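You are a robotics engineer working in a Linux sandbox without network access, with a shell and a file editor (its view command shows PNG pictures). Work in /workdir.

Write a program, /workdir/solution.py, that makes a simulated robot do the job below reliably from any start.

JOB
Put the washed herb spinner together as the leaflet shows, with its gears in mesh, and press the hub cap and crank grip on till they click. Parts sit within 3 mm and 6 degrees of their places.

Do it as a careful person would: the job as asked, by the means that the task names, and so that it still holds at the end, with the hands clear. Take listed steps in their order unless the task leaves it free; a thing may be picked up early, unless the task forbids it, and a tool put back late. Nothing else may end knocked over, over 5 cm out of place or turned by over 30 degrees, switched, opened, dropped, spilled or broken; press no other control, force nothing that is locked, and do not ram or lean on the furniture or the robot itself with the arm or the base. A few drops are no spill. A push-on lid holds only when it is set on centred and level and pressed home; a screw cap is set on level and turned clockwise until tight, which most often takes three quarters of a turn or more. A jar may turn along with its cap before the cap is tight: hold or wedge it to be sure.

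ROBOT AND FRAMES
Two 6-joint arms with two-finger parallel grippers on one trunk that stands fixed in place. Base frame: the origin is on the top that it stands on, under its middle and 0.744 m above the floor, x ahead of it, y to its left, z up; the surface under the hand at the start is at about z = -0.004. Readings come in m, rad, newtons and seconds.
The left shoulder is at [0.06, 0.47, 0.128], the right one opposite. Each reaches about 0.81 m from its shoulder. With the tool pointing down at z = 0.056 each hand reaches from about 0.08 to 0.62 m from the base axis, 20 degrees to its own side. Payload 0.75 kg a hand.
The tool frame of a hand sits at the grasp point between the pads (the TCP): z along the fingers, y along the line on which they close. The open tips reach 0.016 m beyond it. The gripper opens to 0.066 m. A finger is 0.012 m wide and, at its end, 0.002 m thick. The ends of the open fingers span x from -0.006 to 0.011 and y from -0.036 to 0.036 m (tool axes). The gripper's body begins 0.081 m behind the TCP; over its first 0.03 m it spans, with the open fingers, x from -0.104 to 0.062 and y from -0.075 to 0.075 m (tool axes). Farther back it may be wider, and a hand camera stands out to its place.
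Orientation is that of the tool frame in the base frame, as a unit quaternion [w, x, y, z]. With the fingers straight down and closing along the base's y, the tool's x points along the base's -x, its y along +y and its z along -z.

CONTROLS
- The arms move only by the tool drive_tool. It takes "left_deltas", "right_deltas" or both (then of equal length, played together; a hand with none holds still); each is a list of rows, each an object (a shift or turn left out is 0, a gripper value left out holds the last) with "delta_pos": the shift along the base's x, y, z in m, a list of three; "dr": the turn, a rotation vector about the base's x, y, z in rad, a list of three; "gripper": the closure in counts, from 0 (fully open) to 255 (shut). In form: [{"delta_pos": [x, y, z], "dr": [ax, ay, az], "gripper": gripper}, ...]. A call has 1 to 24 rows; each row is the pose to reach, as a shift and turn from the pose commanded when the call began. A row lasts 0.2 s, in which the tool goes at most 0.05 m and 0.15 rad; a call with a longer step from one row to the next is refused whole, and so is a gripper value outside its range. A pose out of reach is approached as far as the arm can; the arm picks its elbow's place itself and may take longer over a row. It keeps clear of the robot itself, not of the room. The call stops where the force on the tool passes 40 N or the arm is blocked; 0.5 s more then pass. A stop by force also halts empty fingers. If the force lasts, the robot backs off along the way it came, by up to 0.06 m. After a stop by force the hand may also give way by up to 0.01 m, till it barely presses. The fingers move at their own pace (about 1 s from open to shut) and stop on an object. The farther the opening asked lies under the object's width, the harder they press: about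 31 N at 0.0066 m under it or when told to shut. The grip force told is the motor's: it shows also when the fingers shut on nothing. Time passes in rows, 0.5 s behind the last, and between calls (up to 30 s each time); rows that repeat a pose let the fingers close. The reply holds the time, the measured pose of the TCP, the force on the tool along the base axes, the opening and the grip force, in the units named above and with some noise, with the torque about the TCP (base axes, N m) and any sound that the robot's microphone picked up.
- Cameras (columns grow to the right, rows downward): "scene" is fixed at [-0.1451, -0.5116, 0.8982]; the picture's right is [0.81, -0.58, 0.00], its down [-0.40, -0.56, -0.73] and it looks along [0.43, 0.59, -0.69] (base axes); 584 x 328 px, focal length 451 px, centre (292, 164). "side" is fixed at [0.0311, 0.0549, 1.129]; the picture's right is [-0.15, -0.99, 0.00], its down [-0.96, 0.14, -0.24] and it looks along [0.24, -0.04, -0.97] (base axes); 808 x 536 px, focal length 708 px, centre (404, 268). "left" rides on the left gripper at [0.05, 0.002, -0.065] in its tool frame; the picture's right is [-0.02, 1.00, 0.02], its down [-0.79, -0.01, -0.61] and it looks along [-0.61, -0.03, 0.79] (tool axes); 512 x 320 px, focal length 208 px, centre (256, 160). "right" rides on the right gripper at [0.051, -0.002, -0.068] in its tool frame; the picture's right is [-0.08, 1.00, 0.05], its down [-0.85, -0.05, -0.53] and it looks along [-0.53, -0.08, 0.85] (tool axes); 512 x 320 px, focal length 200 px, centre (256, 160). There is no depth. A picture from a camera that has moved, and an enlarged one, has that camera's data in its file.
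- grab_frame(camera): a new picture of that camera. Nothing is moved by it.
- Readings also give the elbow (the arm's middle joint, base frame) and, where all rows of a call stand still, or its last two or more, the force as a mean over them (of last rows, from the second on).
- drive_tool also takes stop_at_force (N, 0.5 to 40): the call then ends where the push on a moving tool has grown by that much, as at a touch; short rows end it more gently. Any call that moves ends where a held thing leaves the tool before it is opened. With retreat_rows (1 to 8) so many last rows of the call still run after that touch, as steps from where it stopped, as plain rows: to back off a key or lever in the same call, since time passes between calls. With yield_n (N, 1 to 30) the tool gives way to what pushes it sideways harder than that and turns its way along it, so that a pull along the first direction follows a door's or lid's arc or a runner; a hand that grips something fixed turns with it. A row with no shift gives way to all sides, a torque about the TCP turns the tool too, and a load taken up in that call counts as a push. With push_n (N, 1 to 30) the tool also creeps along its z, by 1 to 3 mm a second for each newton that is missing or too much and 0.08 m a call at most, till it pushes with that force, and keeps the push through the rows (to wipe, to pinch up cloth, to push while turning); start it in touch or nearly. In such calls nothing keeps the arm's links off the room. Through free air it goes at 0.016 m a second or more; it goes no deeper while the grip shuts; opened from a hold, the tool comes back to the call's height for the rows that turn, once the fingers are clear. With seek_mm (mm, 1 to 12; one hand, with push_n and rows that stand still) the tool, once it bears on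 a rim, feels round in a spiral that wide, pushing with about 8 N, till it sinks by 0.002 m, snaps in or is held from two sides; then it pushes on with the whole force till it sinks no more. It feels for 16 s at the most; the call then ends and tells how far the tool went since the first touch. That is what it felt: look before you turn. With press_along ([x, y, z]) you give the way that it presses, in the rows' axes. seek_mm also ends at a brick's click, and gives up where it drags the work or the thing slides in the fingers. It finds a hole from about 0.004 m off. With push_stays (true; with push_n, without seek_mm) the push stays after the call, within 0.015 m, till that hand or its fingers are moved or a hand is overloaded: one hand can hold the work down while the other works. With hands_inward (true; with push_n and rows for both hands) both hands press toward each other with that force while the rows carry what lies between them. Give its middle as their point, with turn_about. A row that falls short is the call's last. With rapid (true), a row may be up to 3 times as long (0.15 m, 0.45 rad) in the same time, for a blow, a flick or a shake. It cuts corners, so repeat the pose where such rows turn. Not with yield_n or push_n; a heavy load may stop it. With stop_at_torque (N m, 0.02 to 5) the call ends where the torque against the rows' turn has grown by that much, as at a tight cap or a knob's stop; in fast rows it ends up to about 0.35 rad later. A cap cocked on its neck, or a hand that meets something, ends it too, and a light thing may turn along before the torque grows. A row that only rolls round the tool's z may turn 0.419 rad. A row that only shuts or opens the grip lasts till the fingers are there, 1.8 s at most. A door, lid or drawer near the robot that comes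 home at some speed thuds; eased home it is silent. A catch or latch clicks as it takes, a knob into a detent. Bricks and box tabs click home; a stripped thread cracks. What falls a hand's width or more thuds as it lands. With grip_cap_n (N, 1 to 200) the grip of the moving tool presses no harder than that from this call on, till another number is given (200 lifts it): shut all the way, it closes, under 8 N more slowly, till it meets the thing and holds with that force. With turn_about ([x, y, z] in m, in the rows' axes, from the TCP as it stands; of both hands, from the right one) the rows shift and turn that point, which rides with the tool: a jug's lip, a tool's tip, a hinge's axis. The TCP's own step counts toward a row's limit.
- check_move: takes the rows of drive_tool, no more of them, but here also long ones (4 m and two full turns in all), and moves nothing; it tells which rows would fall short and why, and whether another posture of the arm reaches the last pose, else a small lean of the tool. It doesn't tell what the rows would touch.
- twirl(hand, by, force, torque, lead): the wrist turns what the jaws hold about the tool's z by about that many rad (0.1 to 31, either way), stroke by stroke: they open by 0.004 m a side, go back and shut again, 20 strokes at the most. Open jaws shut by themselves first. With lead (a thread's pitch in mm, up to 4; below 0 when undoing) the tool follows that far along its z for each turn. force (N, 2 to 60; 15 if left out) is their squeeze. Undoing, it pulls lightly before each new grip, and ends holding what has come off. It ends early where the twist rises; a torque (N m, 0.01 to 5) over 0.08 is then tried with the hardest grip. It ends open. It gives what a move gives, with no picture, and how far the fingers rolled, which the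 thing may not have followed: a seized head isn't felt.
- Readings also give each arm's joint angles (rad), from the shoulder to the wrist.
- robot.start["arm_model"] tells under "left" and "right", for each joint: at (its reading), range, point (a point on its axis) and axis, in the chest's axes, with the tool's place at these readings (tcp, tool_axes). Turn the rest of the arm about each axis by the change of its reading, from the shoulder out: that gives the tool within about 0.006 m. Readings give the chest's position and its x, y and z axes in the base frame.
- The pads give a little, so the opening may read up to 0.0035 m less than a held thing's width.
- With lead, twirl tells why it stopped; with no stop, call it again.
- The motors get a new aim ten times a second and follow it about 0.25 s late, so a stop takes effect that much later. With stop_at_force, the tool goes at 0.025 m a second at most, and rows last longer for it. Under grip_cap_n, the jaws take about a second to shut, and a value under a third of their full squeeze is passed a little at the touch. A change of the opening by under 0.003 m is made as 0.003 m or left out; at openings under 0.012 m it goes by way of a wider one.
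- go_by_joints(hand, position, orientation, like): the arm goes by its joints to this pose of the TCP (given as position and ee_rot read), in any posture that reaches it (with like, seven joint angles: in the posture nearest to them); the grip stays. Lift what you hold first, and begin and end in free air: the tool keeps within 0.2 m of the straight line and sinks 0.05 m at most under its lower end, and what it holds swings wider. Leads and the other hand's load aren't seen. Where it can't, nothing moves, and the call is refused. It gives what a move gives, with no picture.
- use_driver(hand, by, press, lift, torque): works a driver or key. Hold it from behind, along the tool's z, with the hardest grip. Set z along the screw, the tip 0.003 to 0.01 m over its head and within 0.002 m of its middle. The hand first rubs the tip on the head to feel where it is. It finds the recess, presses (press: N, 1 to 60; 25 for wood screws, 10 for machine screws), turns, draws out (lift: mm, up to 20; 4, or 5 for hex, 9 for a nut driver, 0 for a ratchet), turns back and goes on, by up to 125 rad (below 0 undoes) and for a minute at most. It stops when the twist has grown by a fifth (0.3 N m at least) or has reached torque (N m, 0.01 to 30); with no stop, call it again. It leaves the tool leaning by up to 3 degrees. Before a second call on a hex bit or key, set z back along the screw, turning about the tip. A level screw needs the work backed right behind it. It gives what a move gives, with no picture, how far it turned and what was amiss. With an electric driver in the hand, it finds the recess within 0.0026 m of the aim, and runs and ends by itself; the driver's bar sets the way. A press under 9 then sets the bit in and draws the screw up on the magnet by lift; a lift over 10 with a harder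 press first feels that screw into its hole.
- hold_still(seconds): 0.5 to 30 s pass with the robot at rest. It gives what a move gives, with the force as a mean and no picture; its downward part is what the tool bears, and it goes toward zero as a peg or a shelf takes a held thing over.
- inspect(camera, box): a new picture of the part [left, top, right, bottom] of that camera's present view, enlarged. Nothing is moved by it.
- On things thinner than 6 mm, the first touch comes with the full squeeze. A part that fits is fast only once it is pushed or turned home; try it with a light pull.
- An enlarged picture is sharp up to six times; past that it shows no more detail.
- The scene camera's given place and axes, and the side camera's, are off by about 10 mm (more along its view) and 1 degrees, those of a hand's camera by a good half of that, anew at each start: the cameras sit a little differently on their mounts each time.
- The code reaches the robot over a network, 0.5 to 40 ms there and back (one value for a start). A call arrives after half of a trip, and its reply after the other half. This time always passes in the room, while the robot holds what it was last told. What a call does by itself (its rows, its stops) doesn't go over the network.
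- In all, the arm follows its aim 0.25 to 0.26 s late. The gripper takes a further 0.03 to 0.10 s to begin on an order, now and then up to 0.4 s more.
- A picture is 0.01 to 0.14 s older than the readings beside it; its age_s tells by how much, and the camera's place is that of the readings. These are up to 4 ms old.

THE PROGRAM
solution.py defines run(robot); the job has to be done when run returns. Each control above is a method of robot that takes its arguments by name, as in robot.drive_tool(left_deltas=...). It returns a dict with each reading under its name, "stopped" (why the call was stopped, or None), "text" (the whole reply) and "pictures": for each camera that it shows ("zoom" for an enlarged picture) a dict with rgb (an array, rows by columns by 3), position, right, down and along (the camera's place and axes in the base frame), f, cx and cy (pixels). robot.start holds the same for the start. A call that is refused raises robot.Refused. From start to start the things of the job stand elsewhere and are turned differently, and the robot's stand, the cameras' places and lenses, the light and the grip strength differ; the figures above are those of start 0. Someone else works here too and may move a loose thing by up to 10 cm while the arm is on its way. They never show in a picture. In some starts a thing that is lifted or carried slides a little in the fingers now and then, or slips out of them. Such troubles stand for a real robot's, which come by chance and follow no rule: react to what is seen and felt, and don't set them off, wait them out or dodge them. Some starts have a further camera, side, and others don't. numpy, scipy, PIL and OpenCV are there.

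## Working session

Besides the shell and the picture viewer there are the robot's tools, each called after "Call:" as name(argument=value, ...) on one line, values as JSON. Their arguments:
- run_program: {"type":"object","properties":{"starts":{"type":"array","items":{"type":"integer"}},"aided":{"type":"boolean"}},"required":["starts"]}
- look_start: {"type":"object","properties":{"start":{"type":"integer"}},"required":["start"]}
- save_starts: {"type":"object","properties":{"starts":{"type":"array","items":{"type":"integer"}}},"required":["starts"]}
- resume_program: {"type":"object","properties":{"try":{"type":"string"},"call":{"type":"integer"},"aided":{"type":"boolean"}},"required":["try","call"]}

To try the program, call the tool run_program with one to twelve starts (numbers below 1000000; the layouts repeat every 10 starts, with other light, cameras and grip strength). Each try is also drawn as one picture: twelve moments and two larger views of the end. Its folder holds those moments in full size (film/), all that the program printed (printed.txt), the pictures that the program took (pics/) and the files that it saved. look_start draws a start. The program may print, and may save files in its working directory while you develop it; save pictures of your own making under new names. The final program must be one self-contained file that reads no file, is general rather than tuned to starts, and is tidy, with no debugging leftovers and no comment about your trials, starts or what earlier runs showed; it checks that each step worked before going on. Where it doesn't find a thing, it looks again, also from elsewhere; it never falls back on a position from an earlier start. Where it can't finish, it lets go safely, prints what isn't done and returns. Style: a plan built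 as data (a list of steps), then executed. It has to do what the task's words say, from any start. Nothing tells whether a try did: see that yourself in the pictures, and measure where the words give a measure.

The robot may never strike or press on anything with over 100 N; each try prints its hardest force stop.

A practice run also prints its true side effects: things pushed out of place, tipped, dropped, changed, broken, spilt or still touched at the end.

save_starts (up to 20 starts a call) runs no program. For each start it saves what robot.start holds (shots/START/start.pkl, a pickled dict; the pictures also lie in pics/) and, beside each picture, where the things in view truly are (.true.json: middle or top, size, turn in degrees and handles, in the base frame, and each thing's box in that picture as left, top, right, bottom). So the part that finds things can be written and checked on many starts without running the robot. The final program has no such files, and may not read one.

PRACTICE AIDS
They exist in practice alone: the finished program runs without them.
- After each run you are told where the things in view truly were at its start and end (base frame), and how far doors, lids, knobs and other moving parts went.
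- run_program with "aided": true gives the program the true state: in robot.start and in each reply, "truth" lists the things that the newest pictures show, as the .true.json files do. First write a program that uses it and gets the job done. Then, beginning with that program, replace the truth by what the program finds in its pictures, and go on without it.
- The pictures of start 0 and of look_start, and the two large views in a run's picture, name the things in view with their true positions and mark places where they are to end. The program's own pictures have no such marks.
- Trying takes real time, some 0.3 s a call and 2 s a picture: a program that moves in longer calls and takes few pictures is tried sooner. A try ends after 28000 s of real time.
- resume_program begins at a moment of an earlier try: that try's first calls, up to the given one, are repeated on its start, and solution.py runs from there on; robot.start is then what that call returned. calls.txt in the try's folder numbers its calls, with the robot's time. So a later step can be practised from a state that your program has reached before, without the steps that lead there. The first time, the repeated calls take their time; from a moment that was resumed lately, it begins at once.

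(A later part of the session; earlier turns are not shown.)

View /workdir/tmp/m_side0.png

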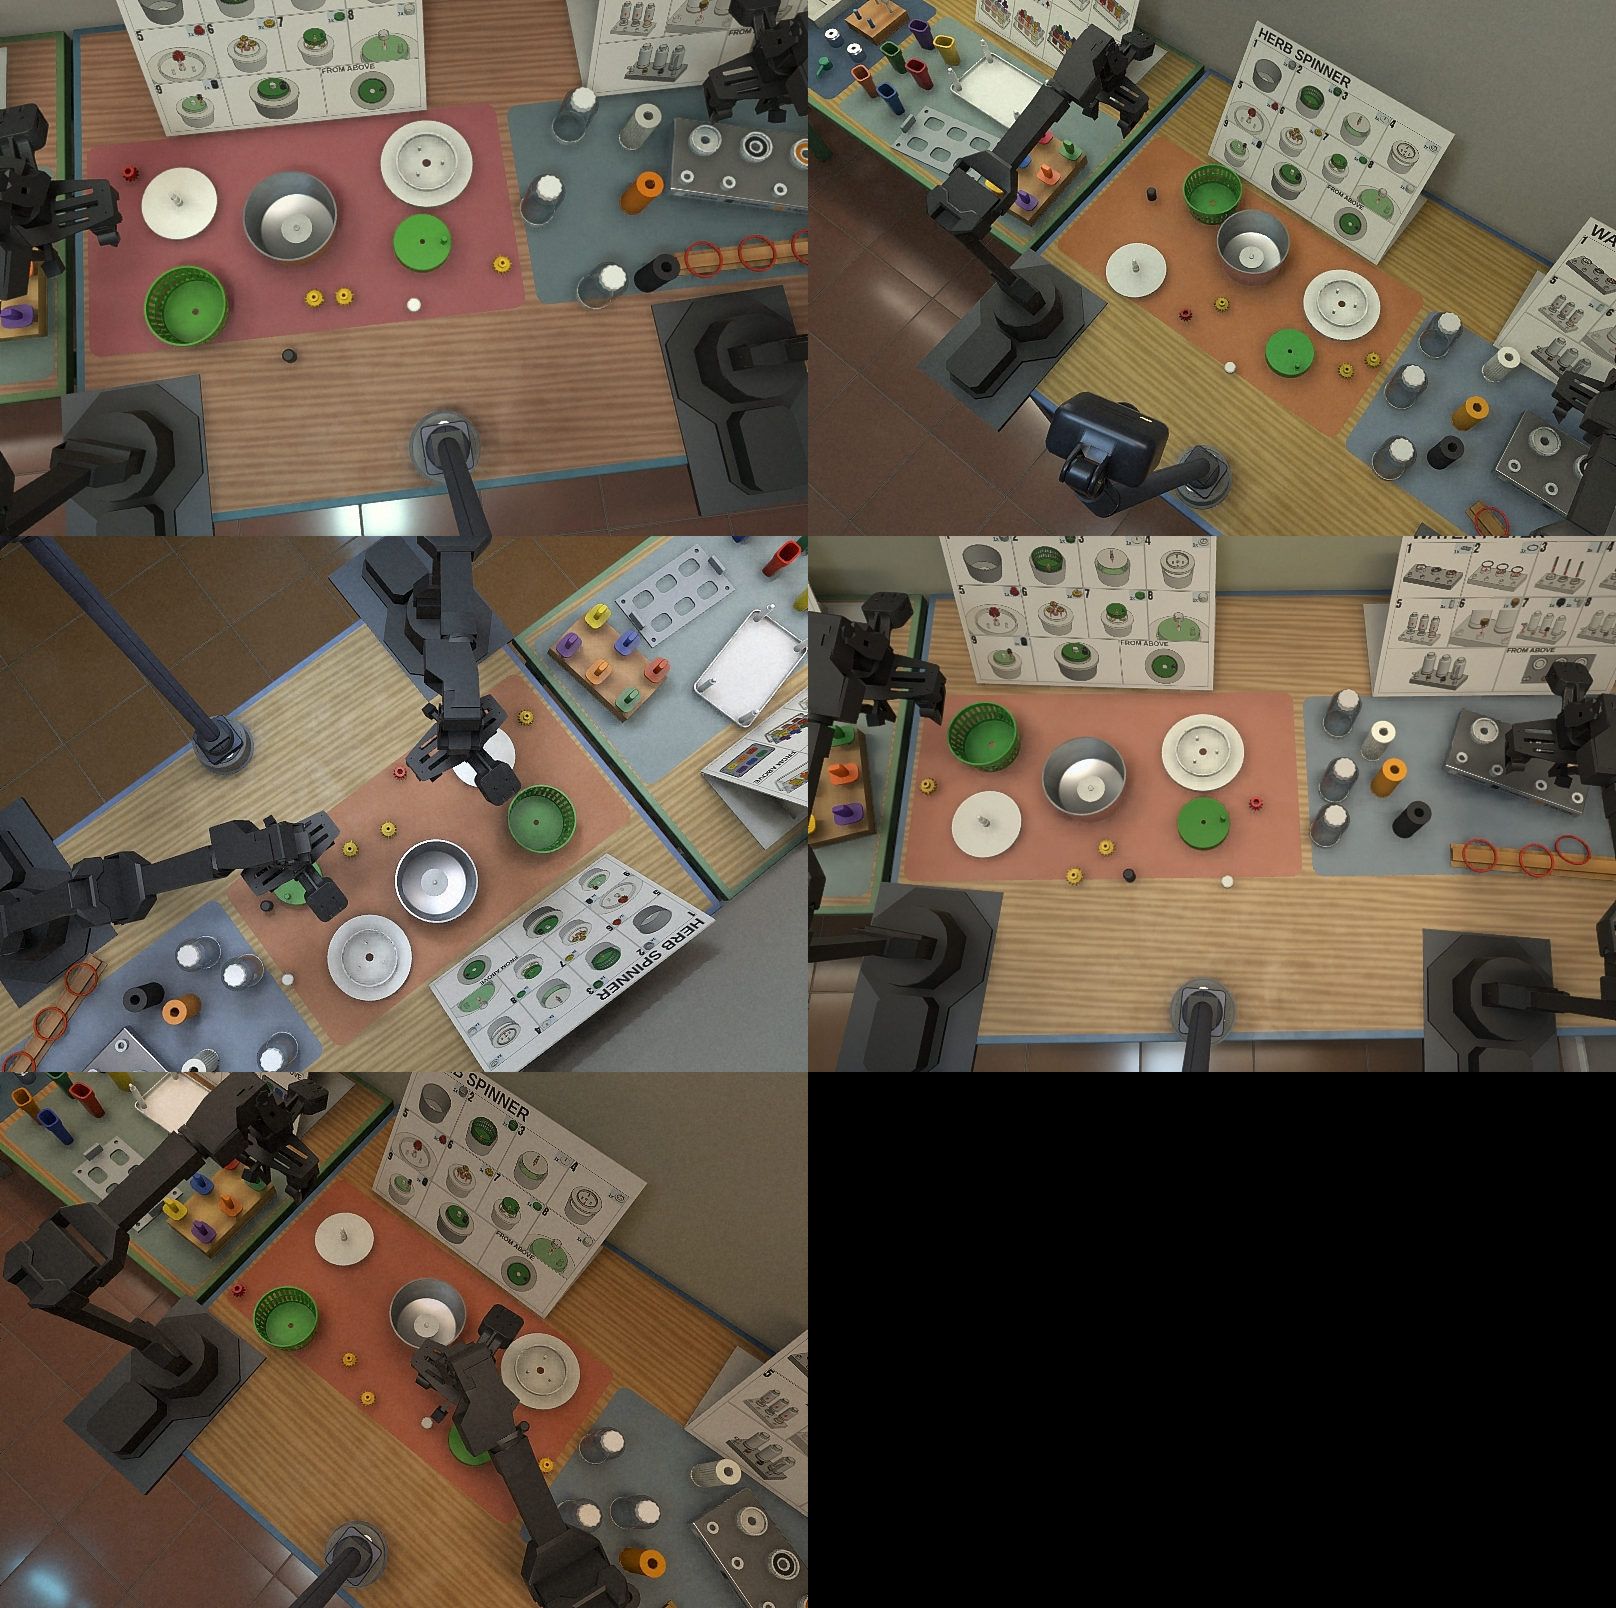

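View /workdir/tmp/m_scene0.png

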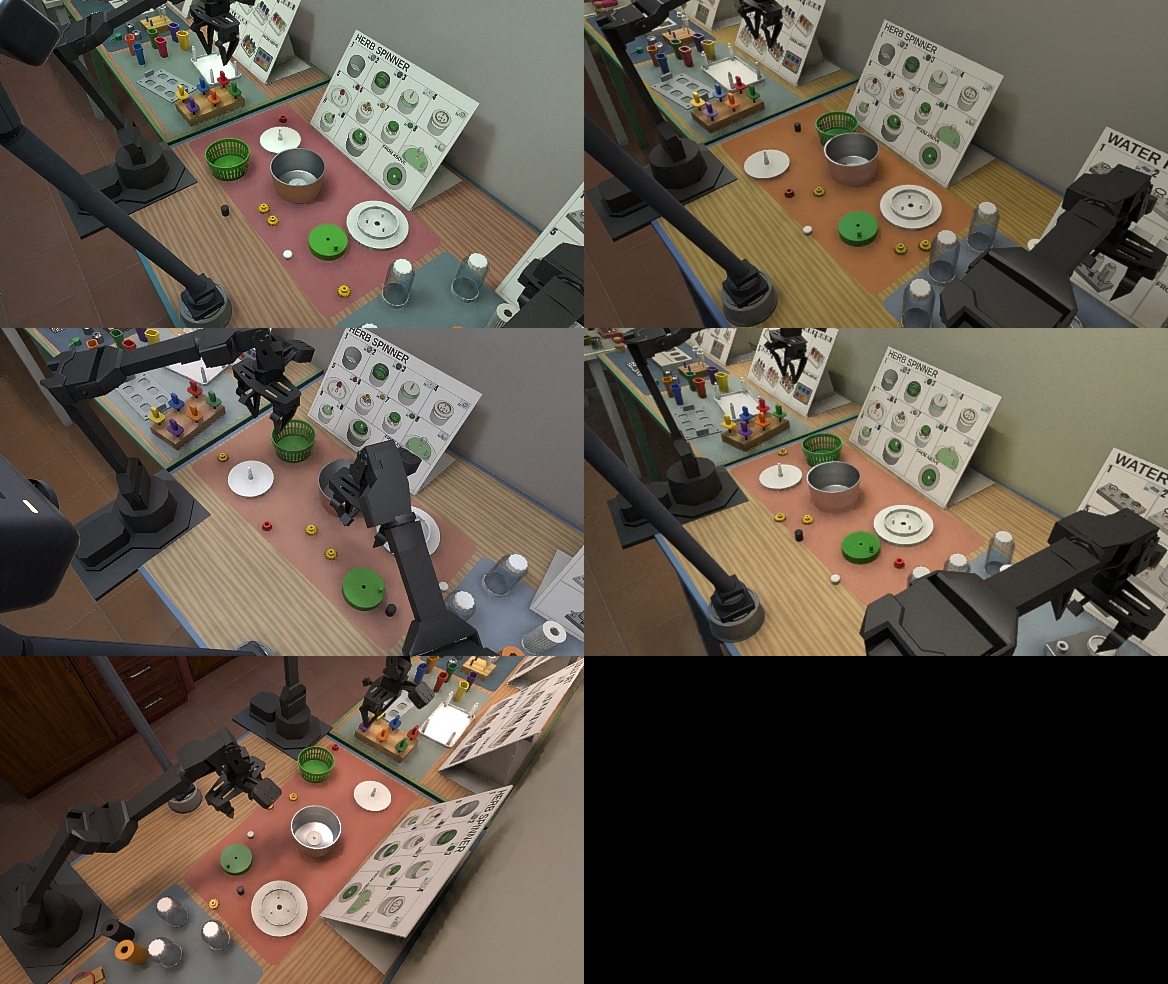

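View /workdir/tmp/m_side1.png

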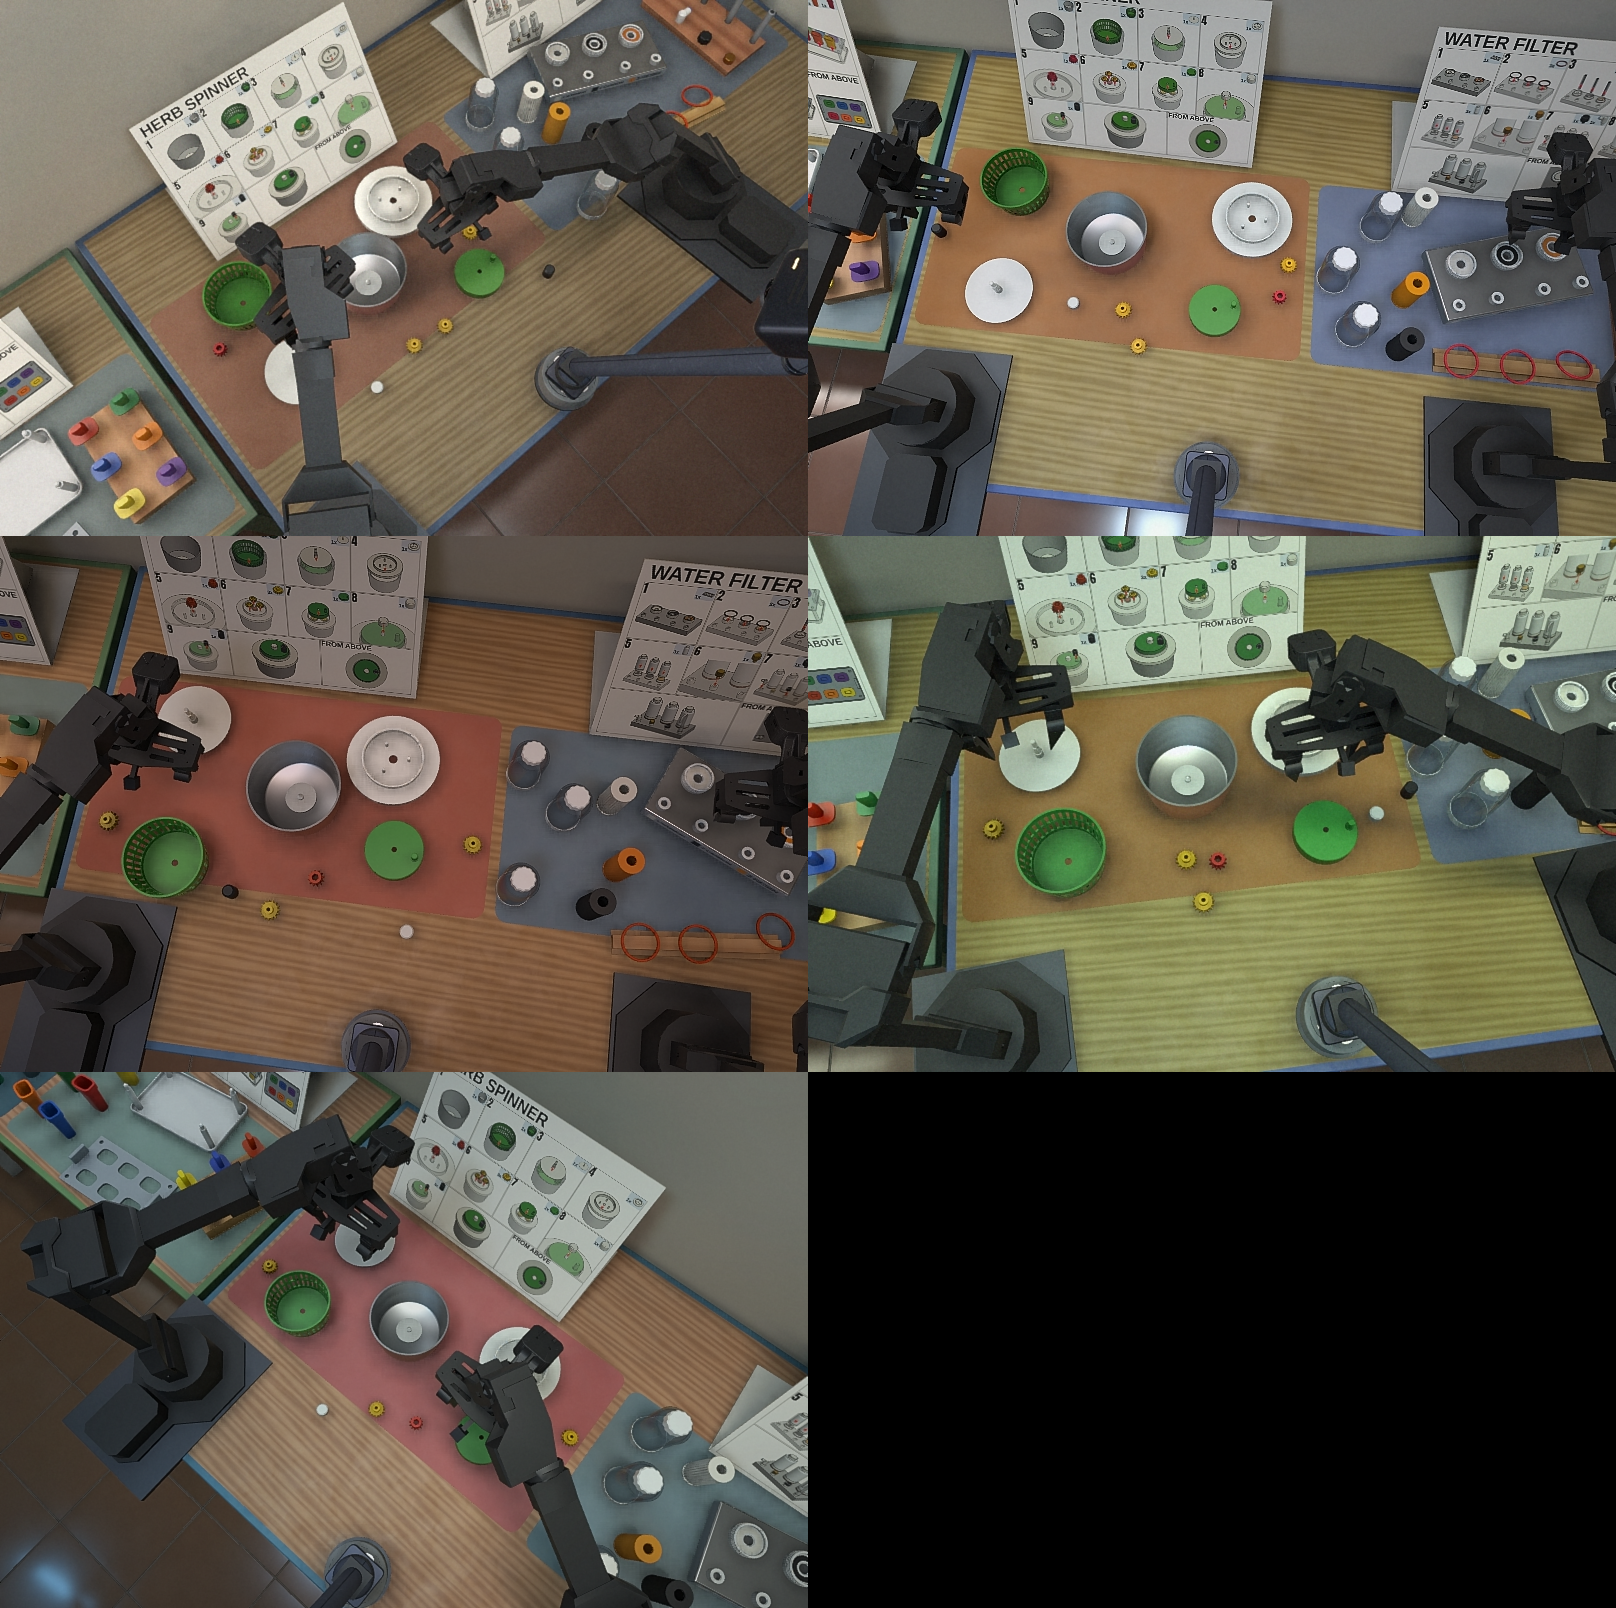

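View /workdir/tmp/m_scene1.png

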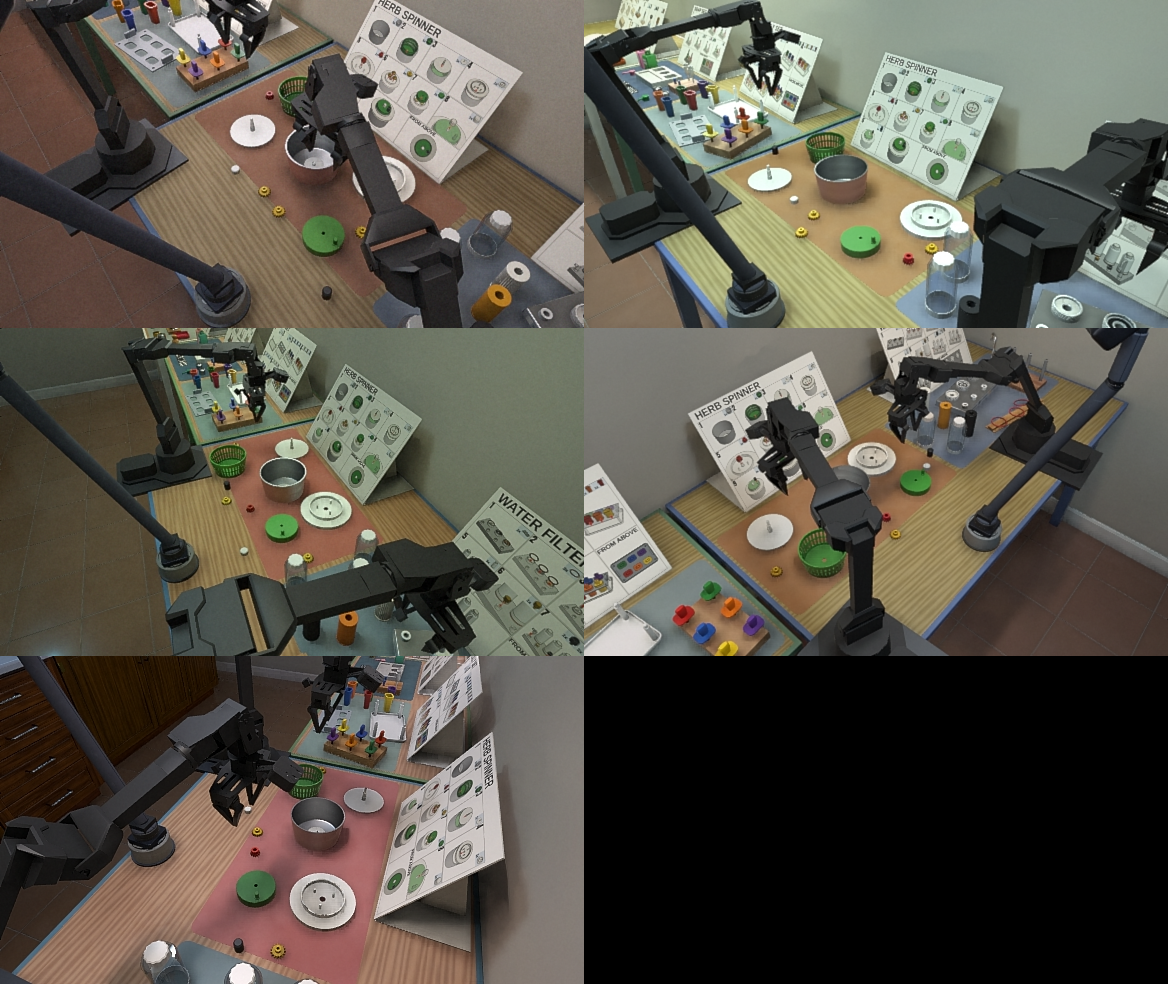

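```bash
cd /workdir; cat > solution.py <<'E'
import numpy as np
def proj(p,P):
    d=np.array(P)-p['position']
    z=d@p['along']
    return p['cx']+p['f']*(d@p['right'])/z, p['cy']+p['f']*(d@p['down'])/z, z
def run(robot):
    s=robot.start
    print(s['truth'])
    print([a for a in dir(robot) if not a.startswith('_')])
    for b in [[400,20,540,140],[510,70,650,190],[400,100,540,220],[490,150,630,270]]:
        r=robot.inspect(camera='side',box=b)
        print(r['text'],{k:{a:(b if a!='rgb' else b.shape) for a,b in v.items()} for k,v in r['pictures'].items()})
    tr=s['truth']
    if isinstance(tr,dict): tr=tr.get('things',tr)
    for cam in ['side','scene']:
      for t in tr:
        if any(w in t['name'] for w in ['spinner ','gear','crank','hub','drive']) and 'leaf' not in t['name']:
            p=s['pictures'][cam]
            u,v,z=proj(p,t['centre']); h=max(t['size'])*0.65*p['f']/z+4
            try:
                r=robot.inspect(camera=cam,box=[int(u-h),int(v-h),int(u+h),int(v+h)])
                print(t['name'],r['pictures']['zoom']['rgb'].shape,r['pictures']['zoom']['f'])
            except robot.Refused as e: print(e)
E
```

```text
(no output)
```

Call:
run_program(starts=[1], aided=true)

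```text
start 1: the program ran to its end; ended at 0 s after 26 calls; force stops 0; side effects: none; picture: runs/002_start1/film.png
truly, at the start (base frame, m): spinner bowl middle [0.424, 0.183, 0.036], turned -88.0 degrees; spinner basket middle [0.486, 0.329, 0.026], turned -93.0 degrees; drive plate middle [0.259, 0.361, 0.023], turned -89.0 degrees; spinner lid middle [0.442, -0.026, 0.009], turned -67.0 degrees; pinion gear middle [0.239, 0.217, 0.005], turned -39.0 degrees; idler gear middle [0.301, 0.171, 0.005], turned -76.0 degrees; idler gear middle [0.378, -0.137, 0.005], turned -70.0 degrees; idler gear middle [0.328, -0.107, 0.005], turned -89.0 degrees; crank wheel middle [0.292, 0.002, 0.017], turned -125.0 degrees; hub cap middle [0.2, 0.08, 0.003], turned 124.0 degrees; crank grip middle [0.421, 0.446, 0.009], turned 71.0 degrees; filter base middle [0.387, -0.556, 0.02], turned -89.0 degrees; resin cartridge middle [0.375, -0.335, 0.042], turned -136.0 degrees; sediment cartridge middle [0.494, -0.339, 0.042], turned -140.0 degrees; carbon cartridge middle [0.286, -0.332, 0.042], turned -43.0 degrees; seal ring middle [0.234, -0.462, 0.011], turned -109.0 degrees
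truly, at the end (base frame, m): spinner bowl middle [0.424, 0.183, 0.036], turned -88.0 degrees; spinner basket middle [0.486, 0.329, 0.026], turned -93.0 degrees; drive plate middle [0.259, 0.361, 0.023], turned -89.0 degrees; spinner lid middle [0.442, -0.026, 0.009], turned -67.0 degrees; pinion gear middle [0.239, 0.217, 0.005], turned -39.0 degrees; idler gear middle [0.301, 0.171, 0.005], turned -76.0 degrees; idler gear middle [0.378, -0.137, 0.005], turned -70.0 degrees; idler gear middle [0.328, -0.107, 0.005], turned -89.0 degrees; crank wheel middle [0.292, 0.002, 0.017], turned -125.0 degrees; hub cap middle [0.2, 0.08, 0.003], turned 124.0 degrees; crank grip middle [0.421, 0.446, 0.009], turned 71.0 degrees; filter base middle [0.387, -0.556, 0.02], turned -89.0 degrees; resin cartridge middle [0.375, -0.335, 0.042], turned -136.0 degrees; sediment cartridge middle [0.494, -0.339, 0.042], turned -140.0 degrees; carbon cartridge middle [0.286, -0.332, 0.042], turned -43.0 degrees; seal ring middle [0.234, -0.462, 0.011], turned -109.0 degrees
'tilt': 0, 'foot_top_z': [-0.004, 0.088]}, {'name': 'sediment cartridge', 'centre': [0.494, -0.339, 0.042], 'size': [0.04, 0.04, 0.092], 'yaw': -140.0, 'tilt': 0, 'foot_top_z': [-0.004, 0.088]}, {'name': 'carbon cartridge', 'centre': [0.286, -0.332, 0.042], 'size': [0.04, 0.04, 0.092], 'yaw': -43.0, 'tilt': 0, 'foot_top_z': [-0.004, 0.088]}, {'name': 'seal ring', 'centre': [0.234, -0.462, 0.011], 'size': [0.058, 0.058, 0.005], 'yaw': -109.0, 'tilt': 0, 'foot_top_z': [0.009, 0.013]}]
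['Refused', 'start']
4.47 times; it has an f, cx and cy of its own {'zoom': {'position': array([-0.1952, -0.1663,  1.3729]), 'right': array([ 0.5839, -0.8118,  0.    ]), 'down': array([-0.7249, -0.5214, -0.4502]), 'along': array([ 0.3655,  0.2628, -0.8929]), 'f': 3288.9, 'cx': 109.2, 'cy': 1107.7, 'age_s': 0.107, 'rgb': (536, 808, 3)}}
4.47 times; it has an f, cx and cy of its own {'zoom': {'position': array([-0.1952, -0.1663,  1.3729]), 'right': array([ 0.5839, -0.8118,  0.    ]), 'down': array([-0.7249, -0.5214, -0.4502]), 'along': array([ 0.3655,  0.2628, -0.8929]), 'f': 3288.9, 'cx': -382.1, 'cy': 884.4, 'age_s': 0.117, 'rgb': (536, 808, 3)}}
4.47 times; it has an f, cx and cy of its own {'zoom': {'position': array([-0.1952, -0.1663,  1.3729]), 'right': array([ 0.5839, -0.8118,  0.    ]), 'down': array([-0.7249, -0.5214, -0.4502]), 'along': array([ 0.3655,  0.2628, -0.8929]), 'f': 3288.9, 'cx': 109.2, 'cy': 750.4, 'age_s': 0.071, 'rgb': (536, 808, 3)}}
4.47 times; it has an f, cx and cy of its own {'zoom': {'position': array([-0.1952, -0.1663,  1.3729]), 'right': array([ 0.5839, -0.8118,  0.    ]), 'down': array([-0.7249, -0.5214, -0.4502]), 'along': array([ 0.3655,  0.2628, -0.8929]), 'f': 3288.9, 'cx': -292.8, 'cy': 527.1, 'age_s': 0.081, 'rgb': (536, 808, 3)}}
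spinner bowl (536, 808, 3) 3907.6
spinner basket (536, 808, 3) 4698.4
drive plate (536, 808, 3) 4536.4
spinner lid (536, 808, 3) 3688.5
pinion gear (536, 808, 3) 11781.2
idler gear (536, 808, 3) 11781.2
idler gear (536, 808, 3) 11781.2
idler gear (536, 808, 3) 11781.2
crank wheel (536, 808, 3) 5558.7
hub cap (536, 808, 3) 11781.2
crank grip (536, 808, 3) 11781.2
spinner bowl (328, 584, 3) 1870.8
spinner basket (328, 584, 3) 2345.9
drive plate (328, 584, 3) 2239.3
spinner lid (328, 584, 3) 1679.5
pinion gear (328, 584, 3) 6717.8
idler gear (328, 584, 3) 6158.0
idler gear (328, 584, 3) 5684.3
idler gear (328, 584, 3) 5684.3
crank wheel (328, 584, 3) 2463.2
hub cap (328, 584, 3) 7209.4
crank grip (328, 584, 3) 7209.4
```

```bash
cd /workdir; ls runs/002_start1 runs/002_start1/pics; cat runs/002_start1/calls.txt | head -5; cat > tmp/mont.py <<'E'
import sys
from PIL import Image
out=sys.argv[1]; cols=int(sys.argv[2]); fs=sys.argv[3:]
ims=[Image.open(f).convert('RGB') for f in fs]
w=max(i.size[0] for i in ims); h=max(i.size[1] for i in ims)
M=Image.new('RGB',(w*cols,h*((len(ims)+cols-1)//cols)))
for j,im in enumerate(ims): M.paste(im,((j%cols)*w,(j//cols)*h))
M.save(out)
E
cd runs/002_start1/pics; python3 /workdir/tmp/mont.py /workdir/tmp/a.png 2 $(ls *zoom*.png | head -4); python3 /workdir/tmp/mont.py /workdir/tmp/b.png 2 $(ls *zoom*.png | sed -n '5,10p;13,14p');  python3 /workdir/tmp/mont.py /workdir/tmp/c.png 3 $(ls *zoom*.png | sed -n '16,21p;24,26p')
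```

```text
runs/002_start1:
calls.txt
film
film.png
pics
printed.txt
solution.py

runs/002_start1/pics:
000_left.json
000_left.png
000_right.json
000_right.png
000_scene.json
000_scene.png
000_side.json
000_side.png
001_zoom.json
001_zoom.png
002_zoom.json
002_zoom.png
003_zoom.json
003_zoom.png
004_zoom.json
004_zoom.png
005_zoom.json
005_zoom.png
006_zoom.json
006_zoom.png
007_zoom.json
007_zoom.png
008_zoom.json
008_zoom.png
009_zoom.json
009_zoom.png
010_zoom.json
010_zoom.png
011_zoom.json
011_zoom.png
012_zoom.json
012_zoom.png
013_zoom.json
013_zoom.png
014_zoom.json
014_zoom.png
015_zoom.json
015_zoom.png
016_zoom.json
016_zoom.png
017_zoom.json
017_zoom.png
018_zoom.json
018_zoom.png
019_zoom.json
019_zoom.png
020_zoom.json
020_zoom.png
021_zoom.json
021_zoom.png
022_zoom.json
022_zoom.png
023_zoom.json
023_zoom.png
024_zoom.json
024_zoom.png
025_zoom.json
025_zoom.png
026_zoom.json
026_zoom.png
1 0.0 s inspect
2 0.1 s inspect
3 0.1 s inspect
4 0.1 s inspect
5 0.1 s inspect
```

View /workdir/tmp/a.png

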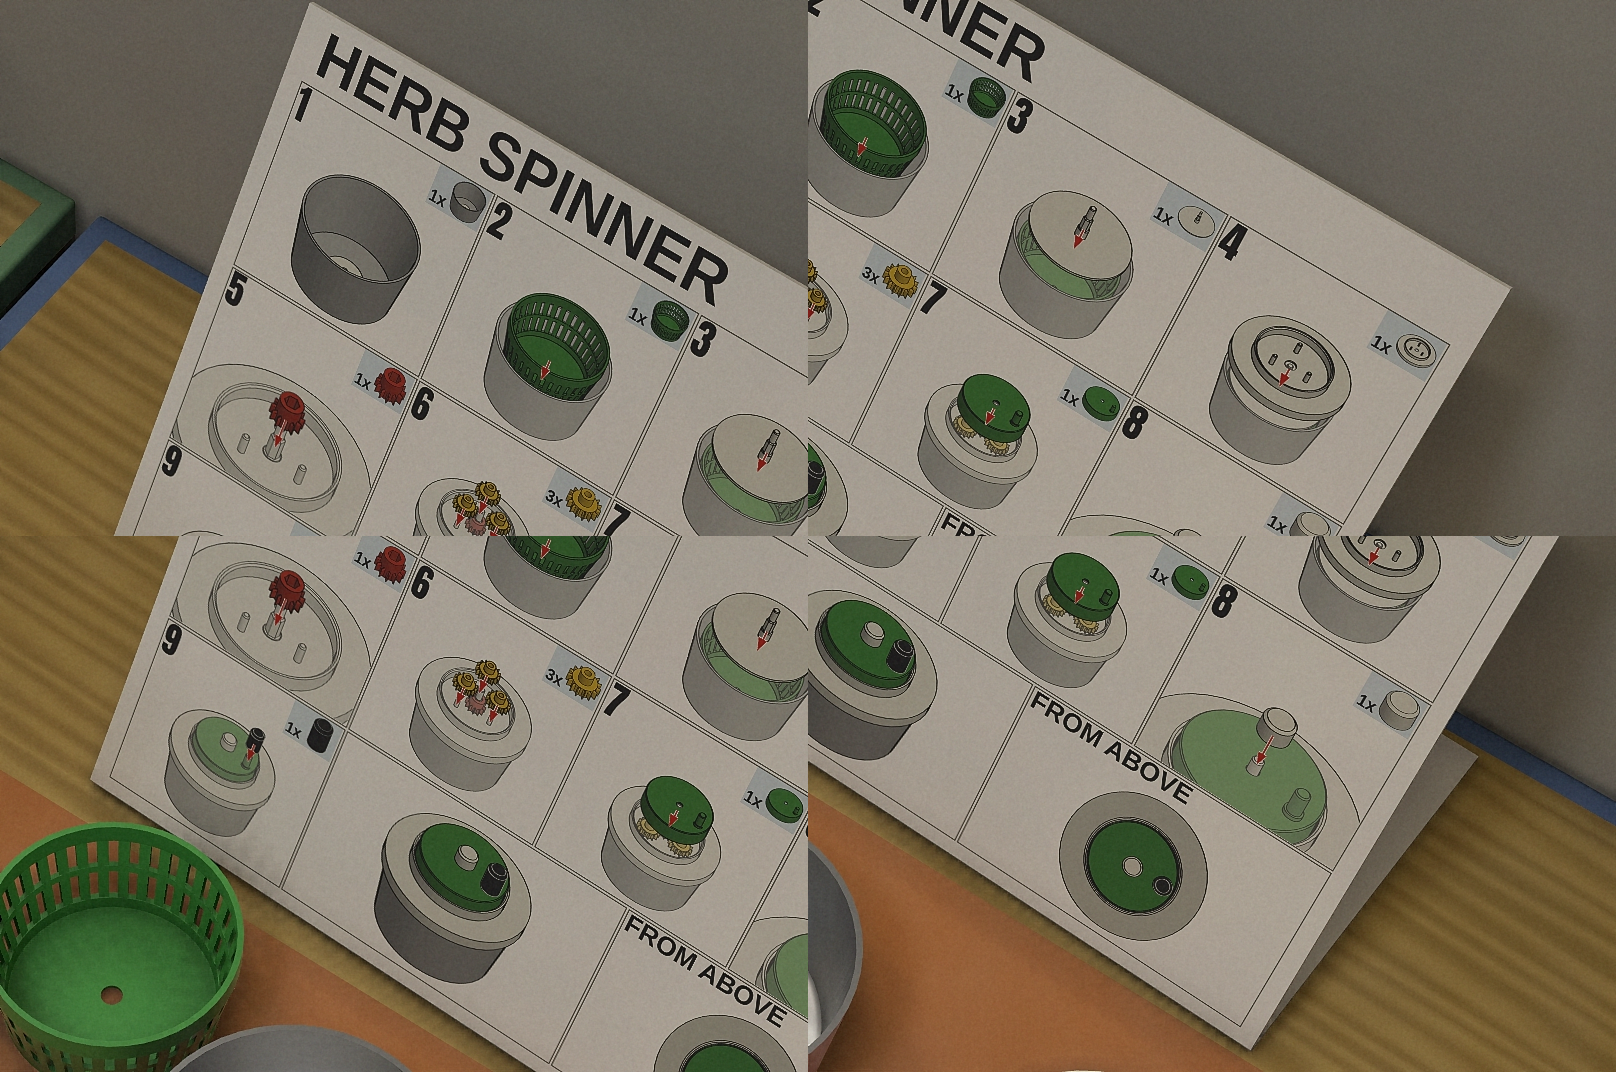

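View /workdir/tmp/b.png

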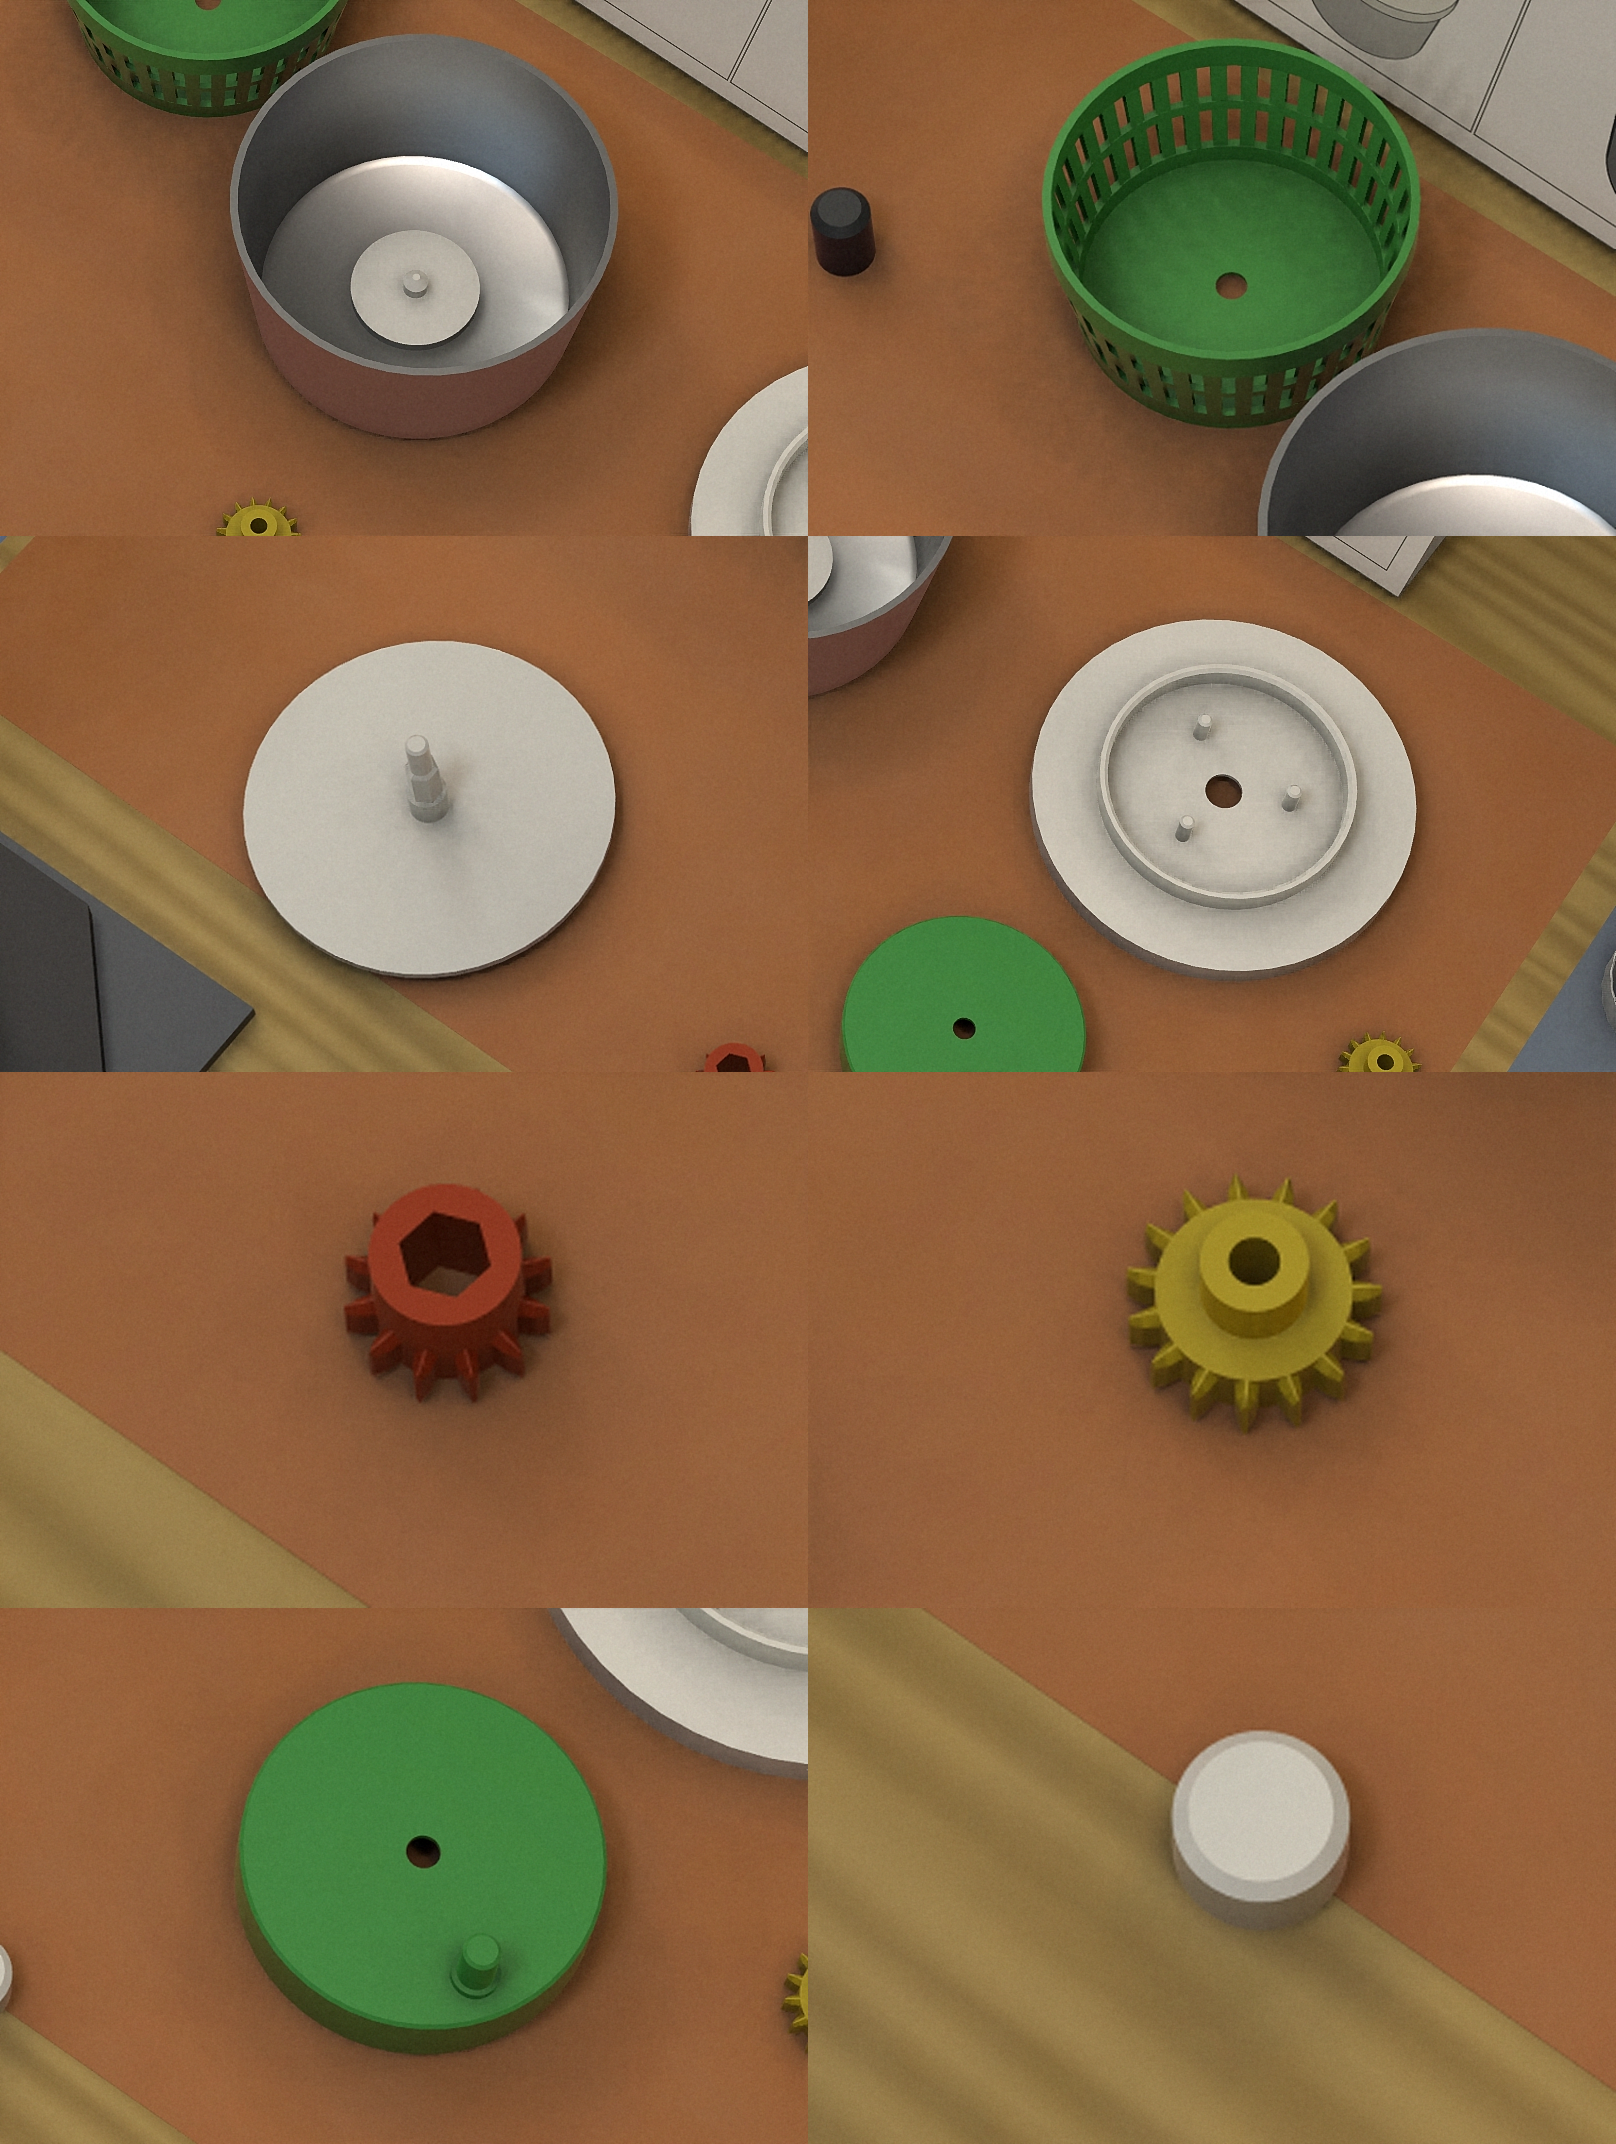

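View /workdir/tmp/c.png

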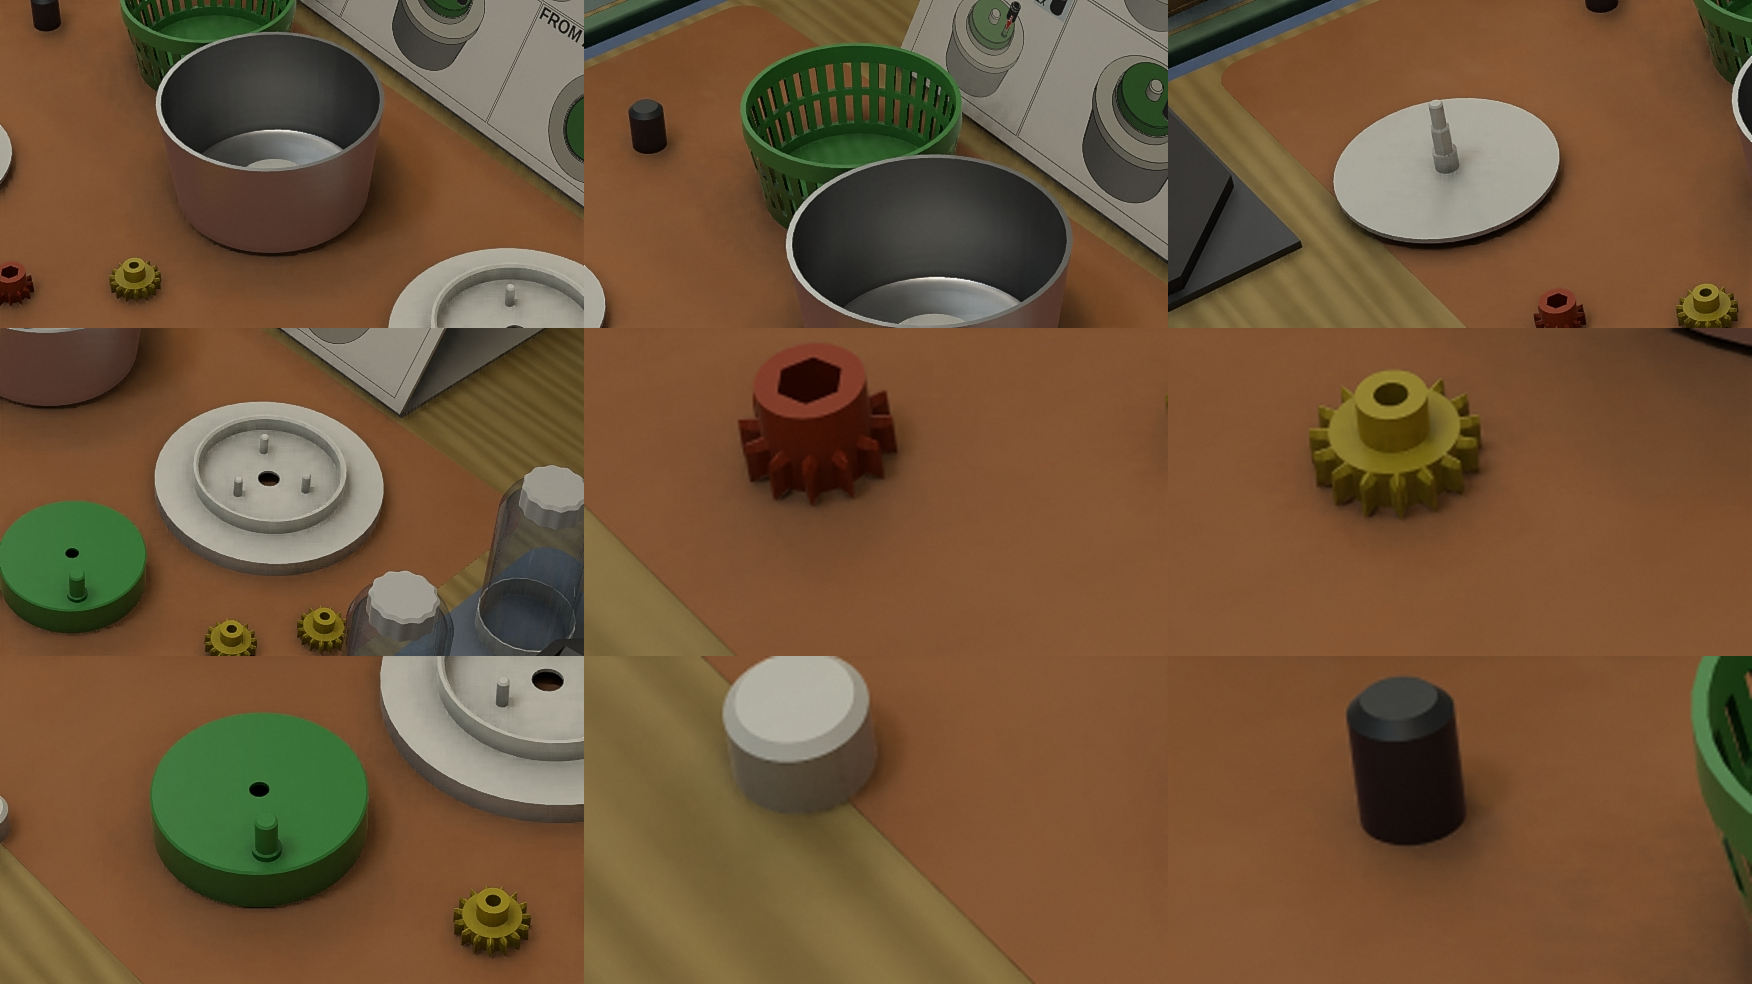

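```bash
cd /workdir; cat > solution.py <<'E'
import numpy as np, time, pickle, os, sys
from scipy.spatial.transform import Rotation as Rot
def Rq(q): return Rot.from_quat([q[1],q[2],q[3],q[0]])
def run(robot):
    print(os.getcwd(), os.listdir('.'), sys.version, os.cpu_count())
    s=robot.start
    last=[s]
    def drive(rows,**k):
        t=time.time()
        r=robot.drive_tool(left_deltas=rows,**k); last[0]=r
        print('  ',round(time.time()-t,2),r['t'],r['left_position'],r['left_ee_rot'],r['left_joint angles'],r['left_wrist_force'],r['left_grip_width'],r['stopped'],list(r['pictures']))
        return r
    def mv(d,dr=(0,0,0),n=None,hold=0,**k):
        d=np.array(d,float);dr=np.array(dr,float)
        n=n or int(max(np.linalg.norm(d)/0.03,np.linalg.norm(dr)/0.12))+1
        rows=[{'delta_pos':list(d*(i+1)/n),'dr':list(dr*(i+1)/n)} for i in range(n)]
        print('mv',d,dr)
        return drive(rows+rows[-1:]*hold,**k)
    r=mv([0.04,-0.15,-0.17])
    print(r['text']); print(type(r),type(r['pictures']),r.keys())
    print(robot.check_move(left_deltas=[{'delta_pos':[0.1,-0.4,-0.1]}]))
    print(robot.check_move(left_deltas=[{'delta_pos':[0.01,0,0]}]))
    r=robot.hold_still(seconds=2); print(r['text'])
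    for ax in range(3):
        e=np.eye(3)[ax]
        for i in range(6): mv(e*0.001)
        for i in range(8): mv(-e*0.001)
    for g in [128,255,0]:
        drive([{'gripper':g}])
        t=time.time(); r=robot.grab_frame(camera='left'); print(time.time()-t, r['text'], r.keys())
E
```

```text
(no output)
```

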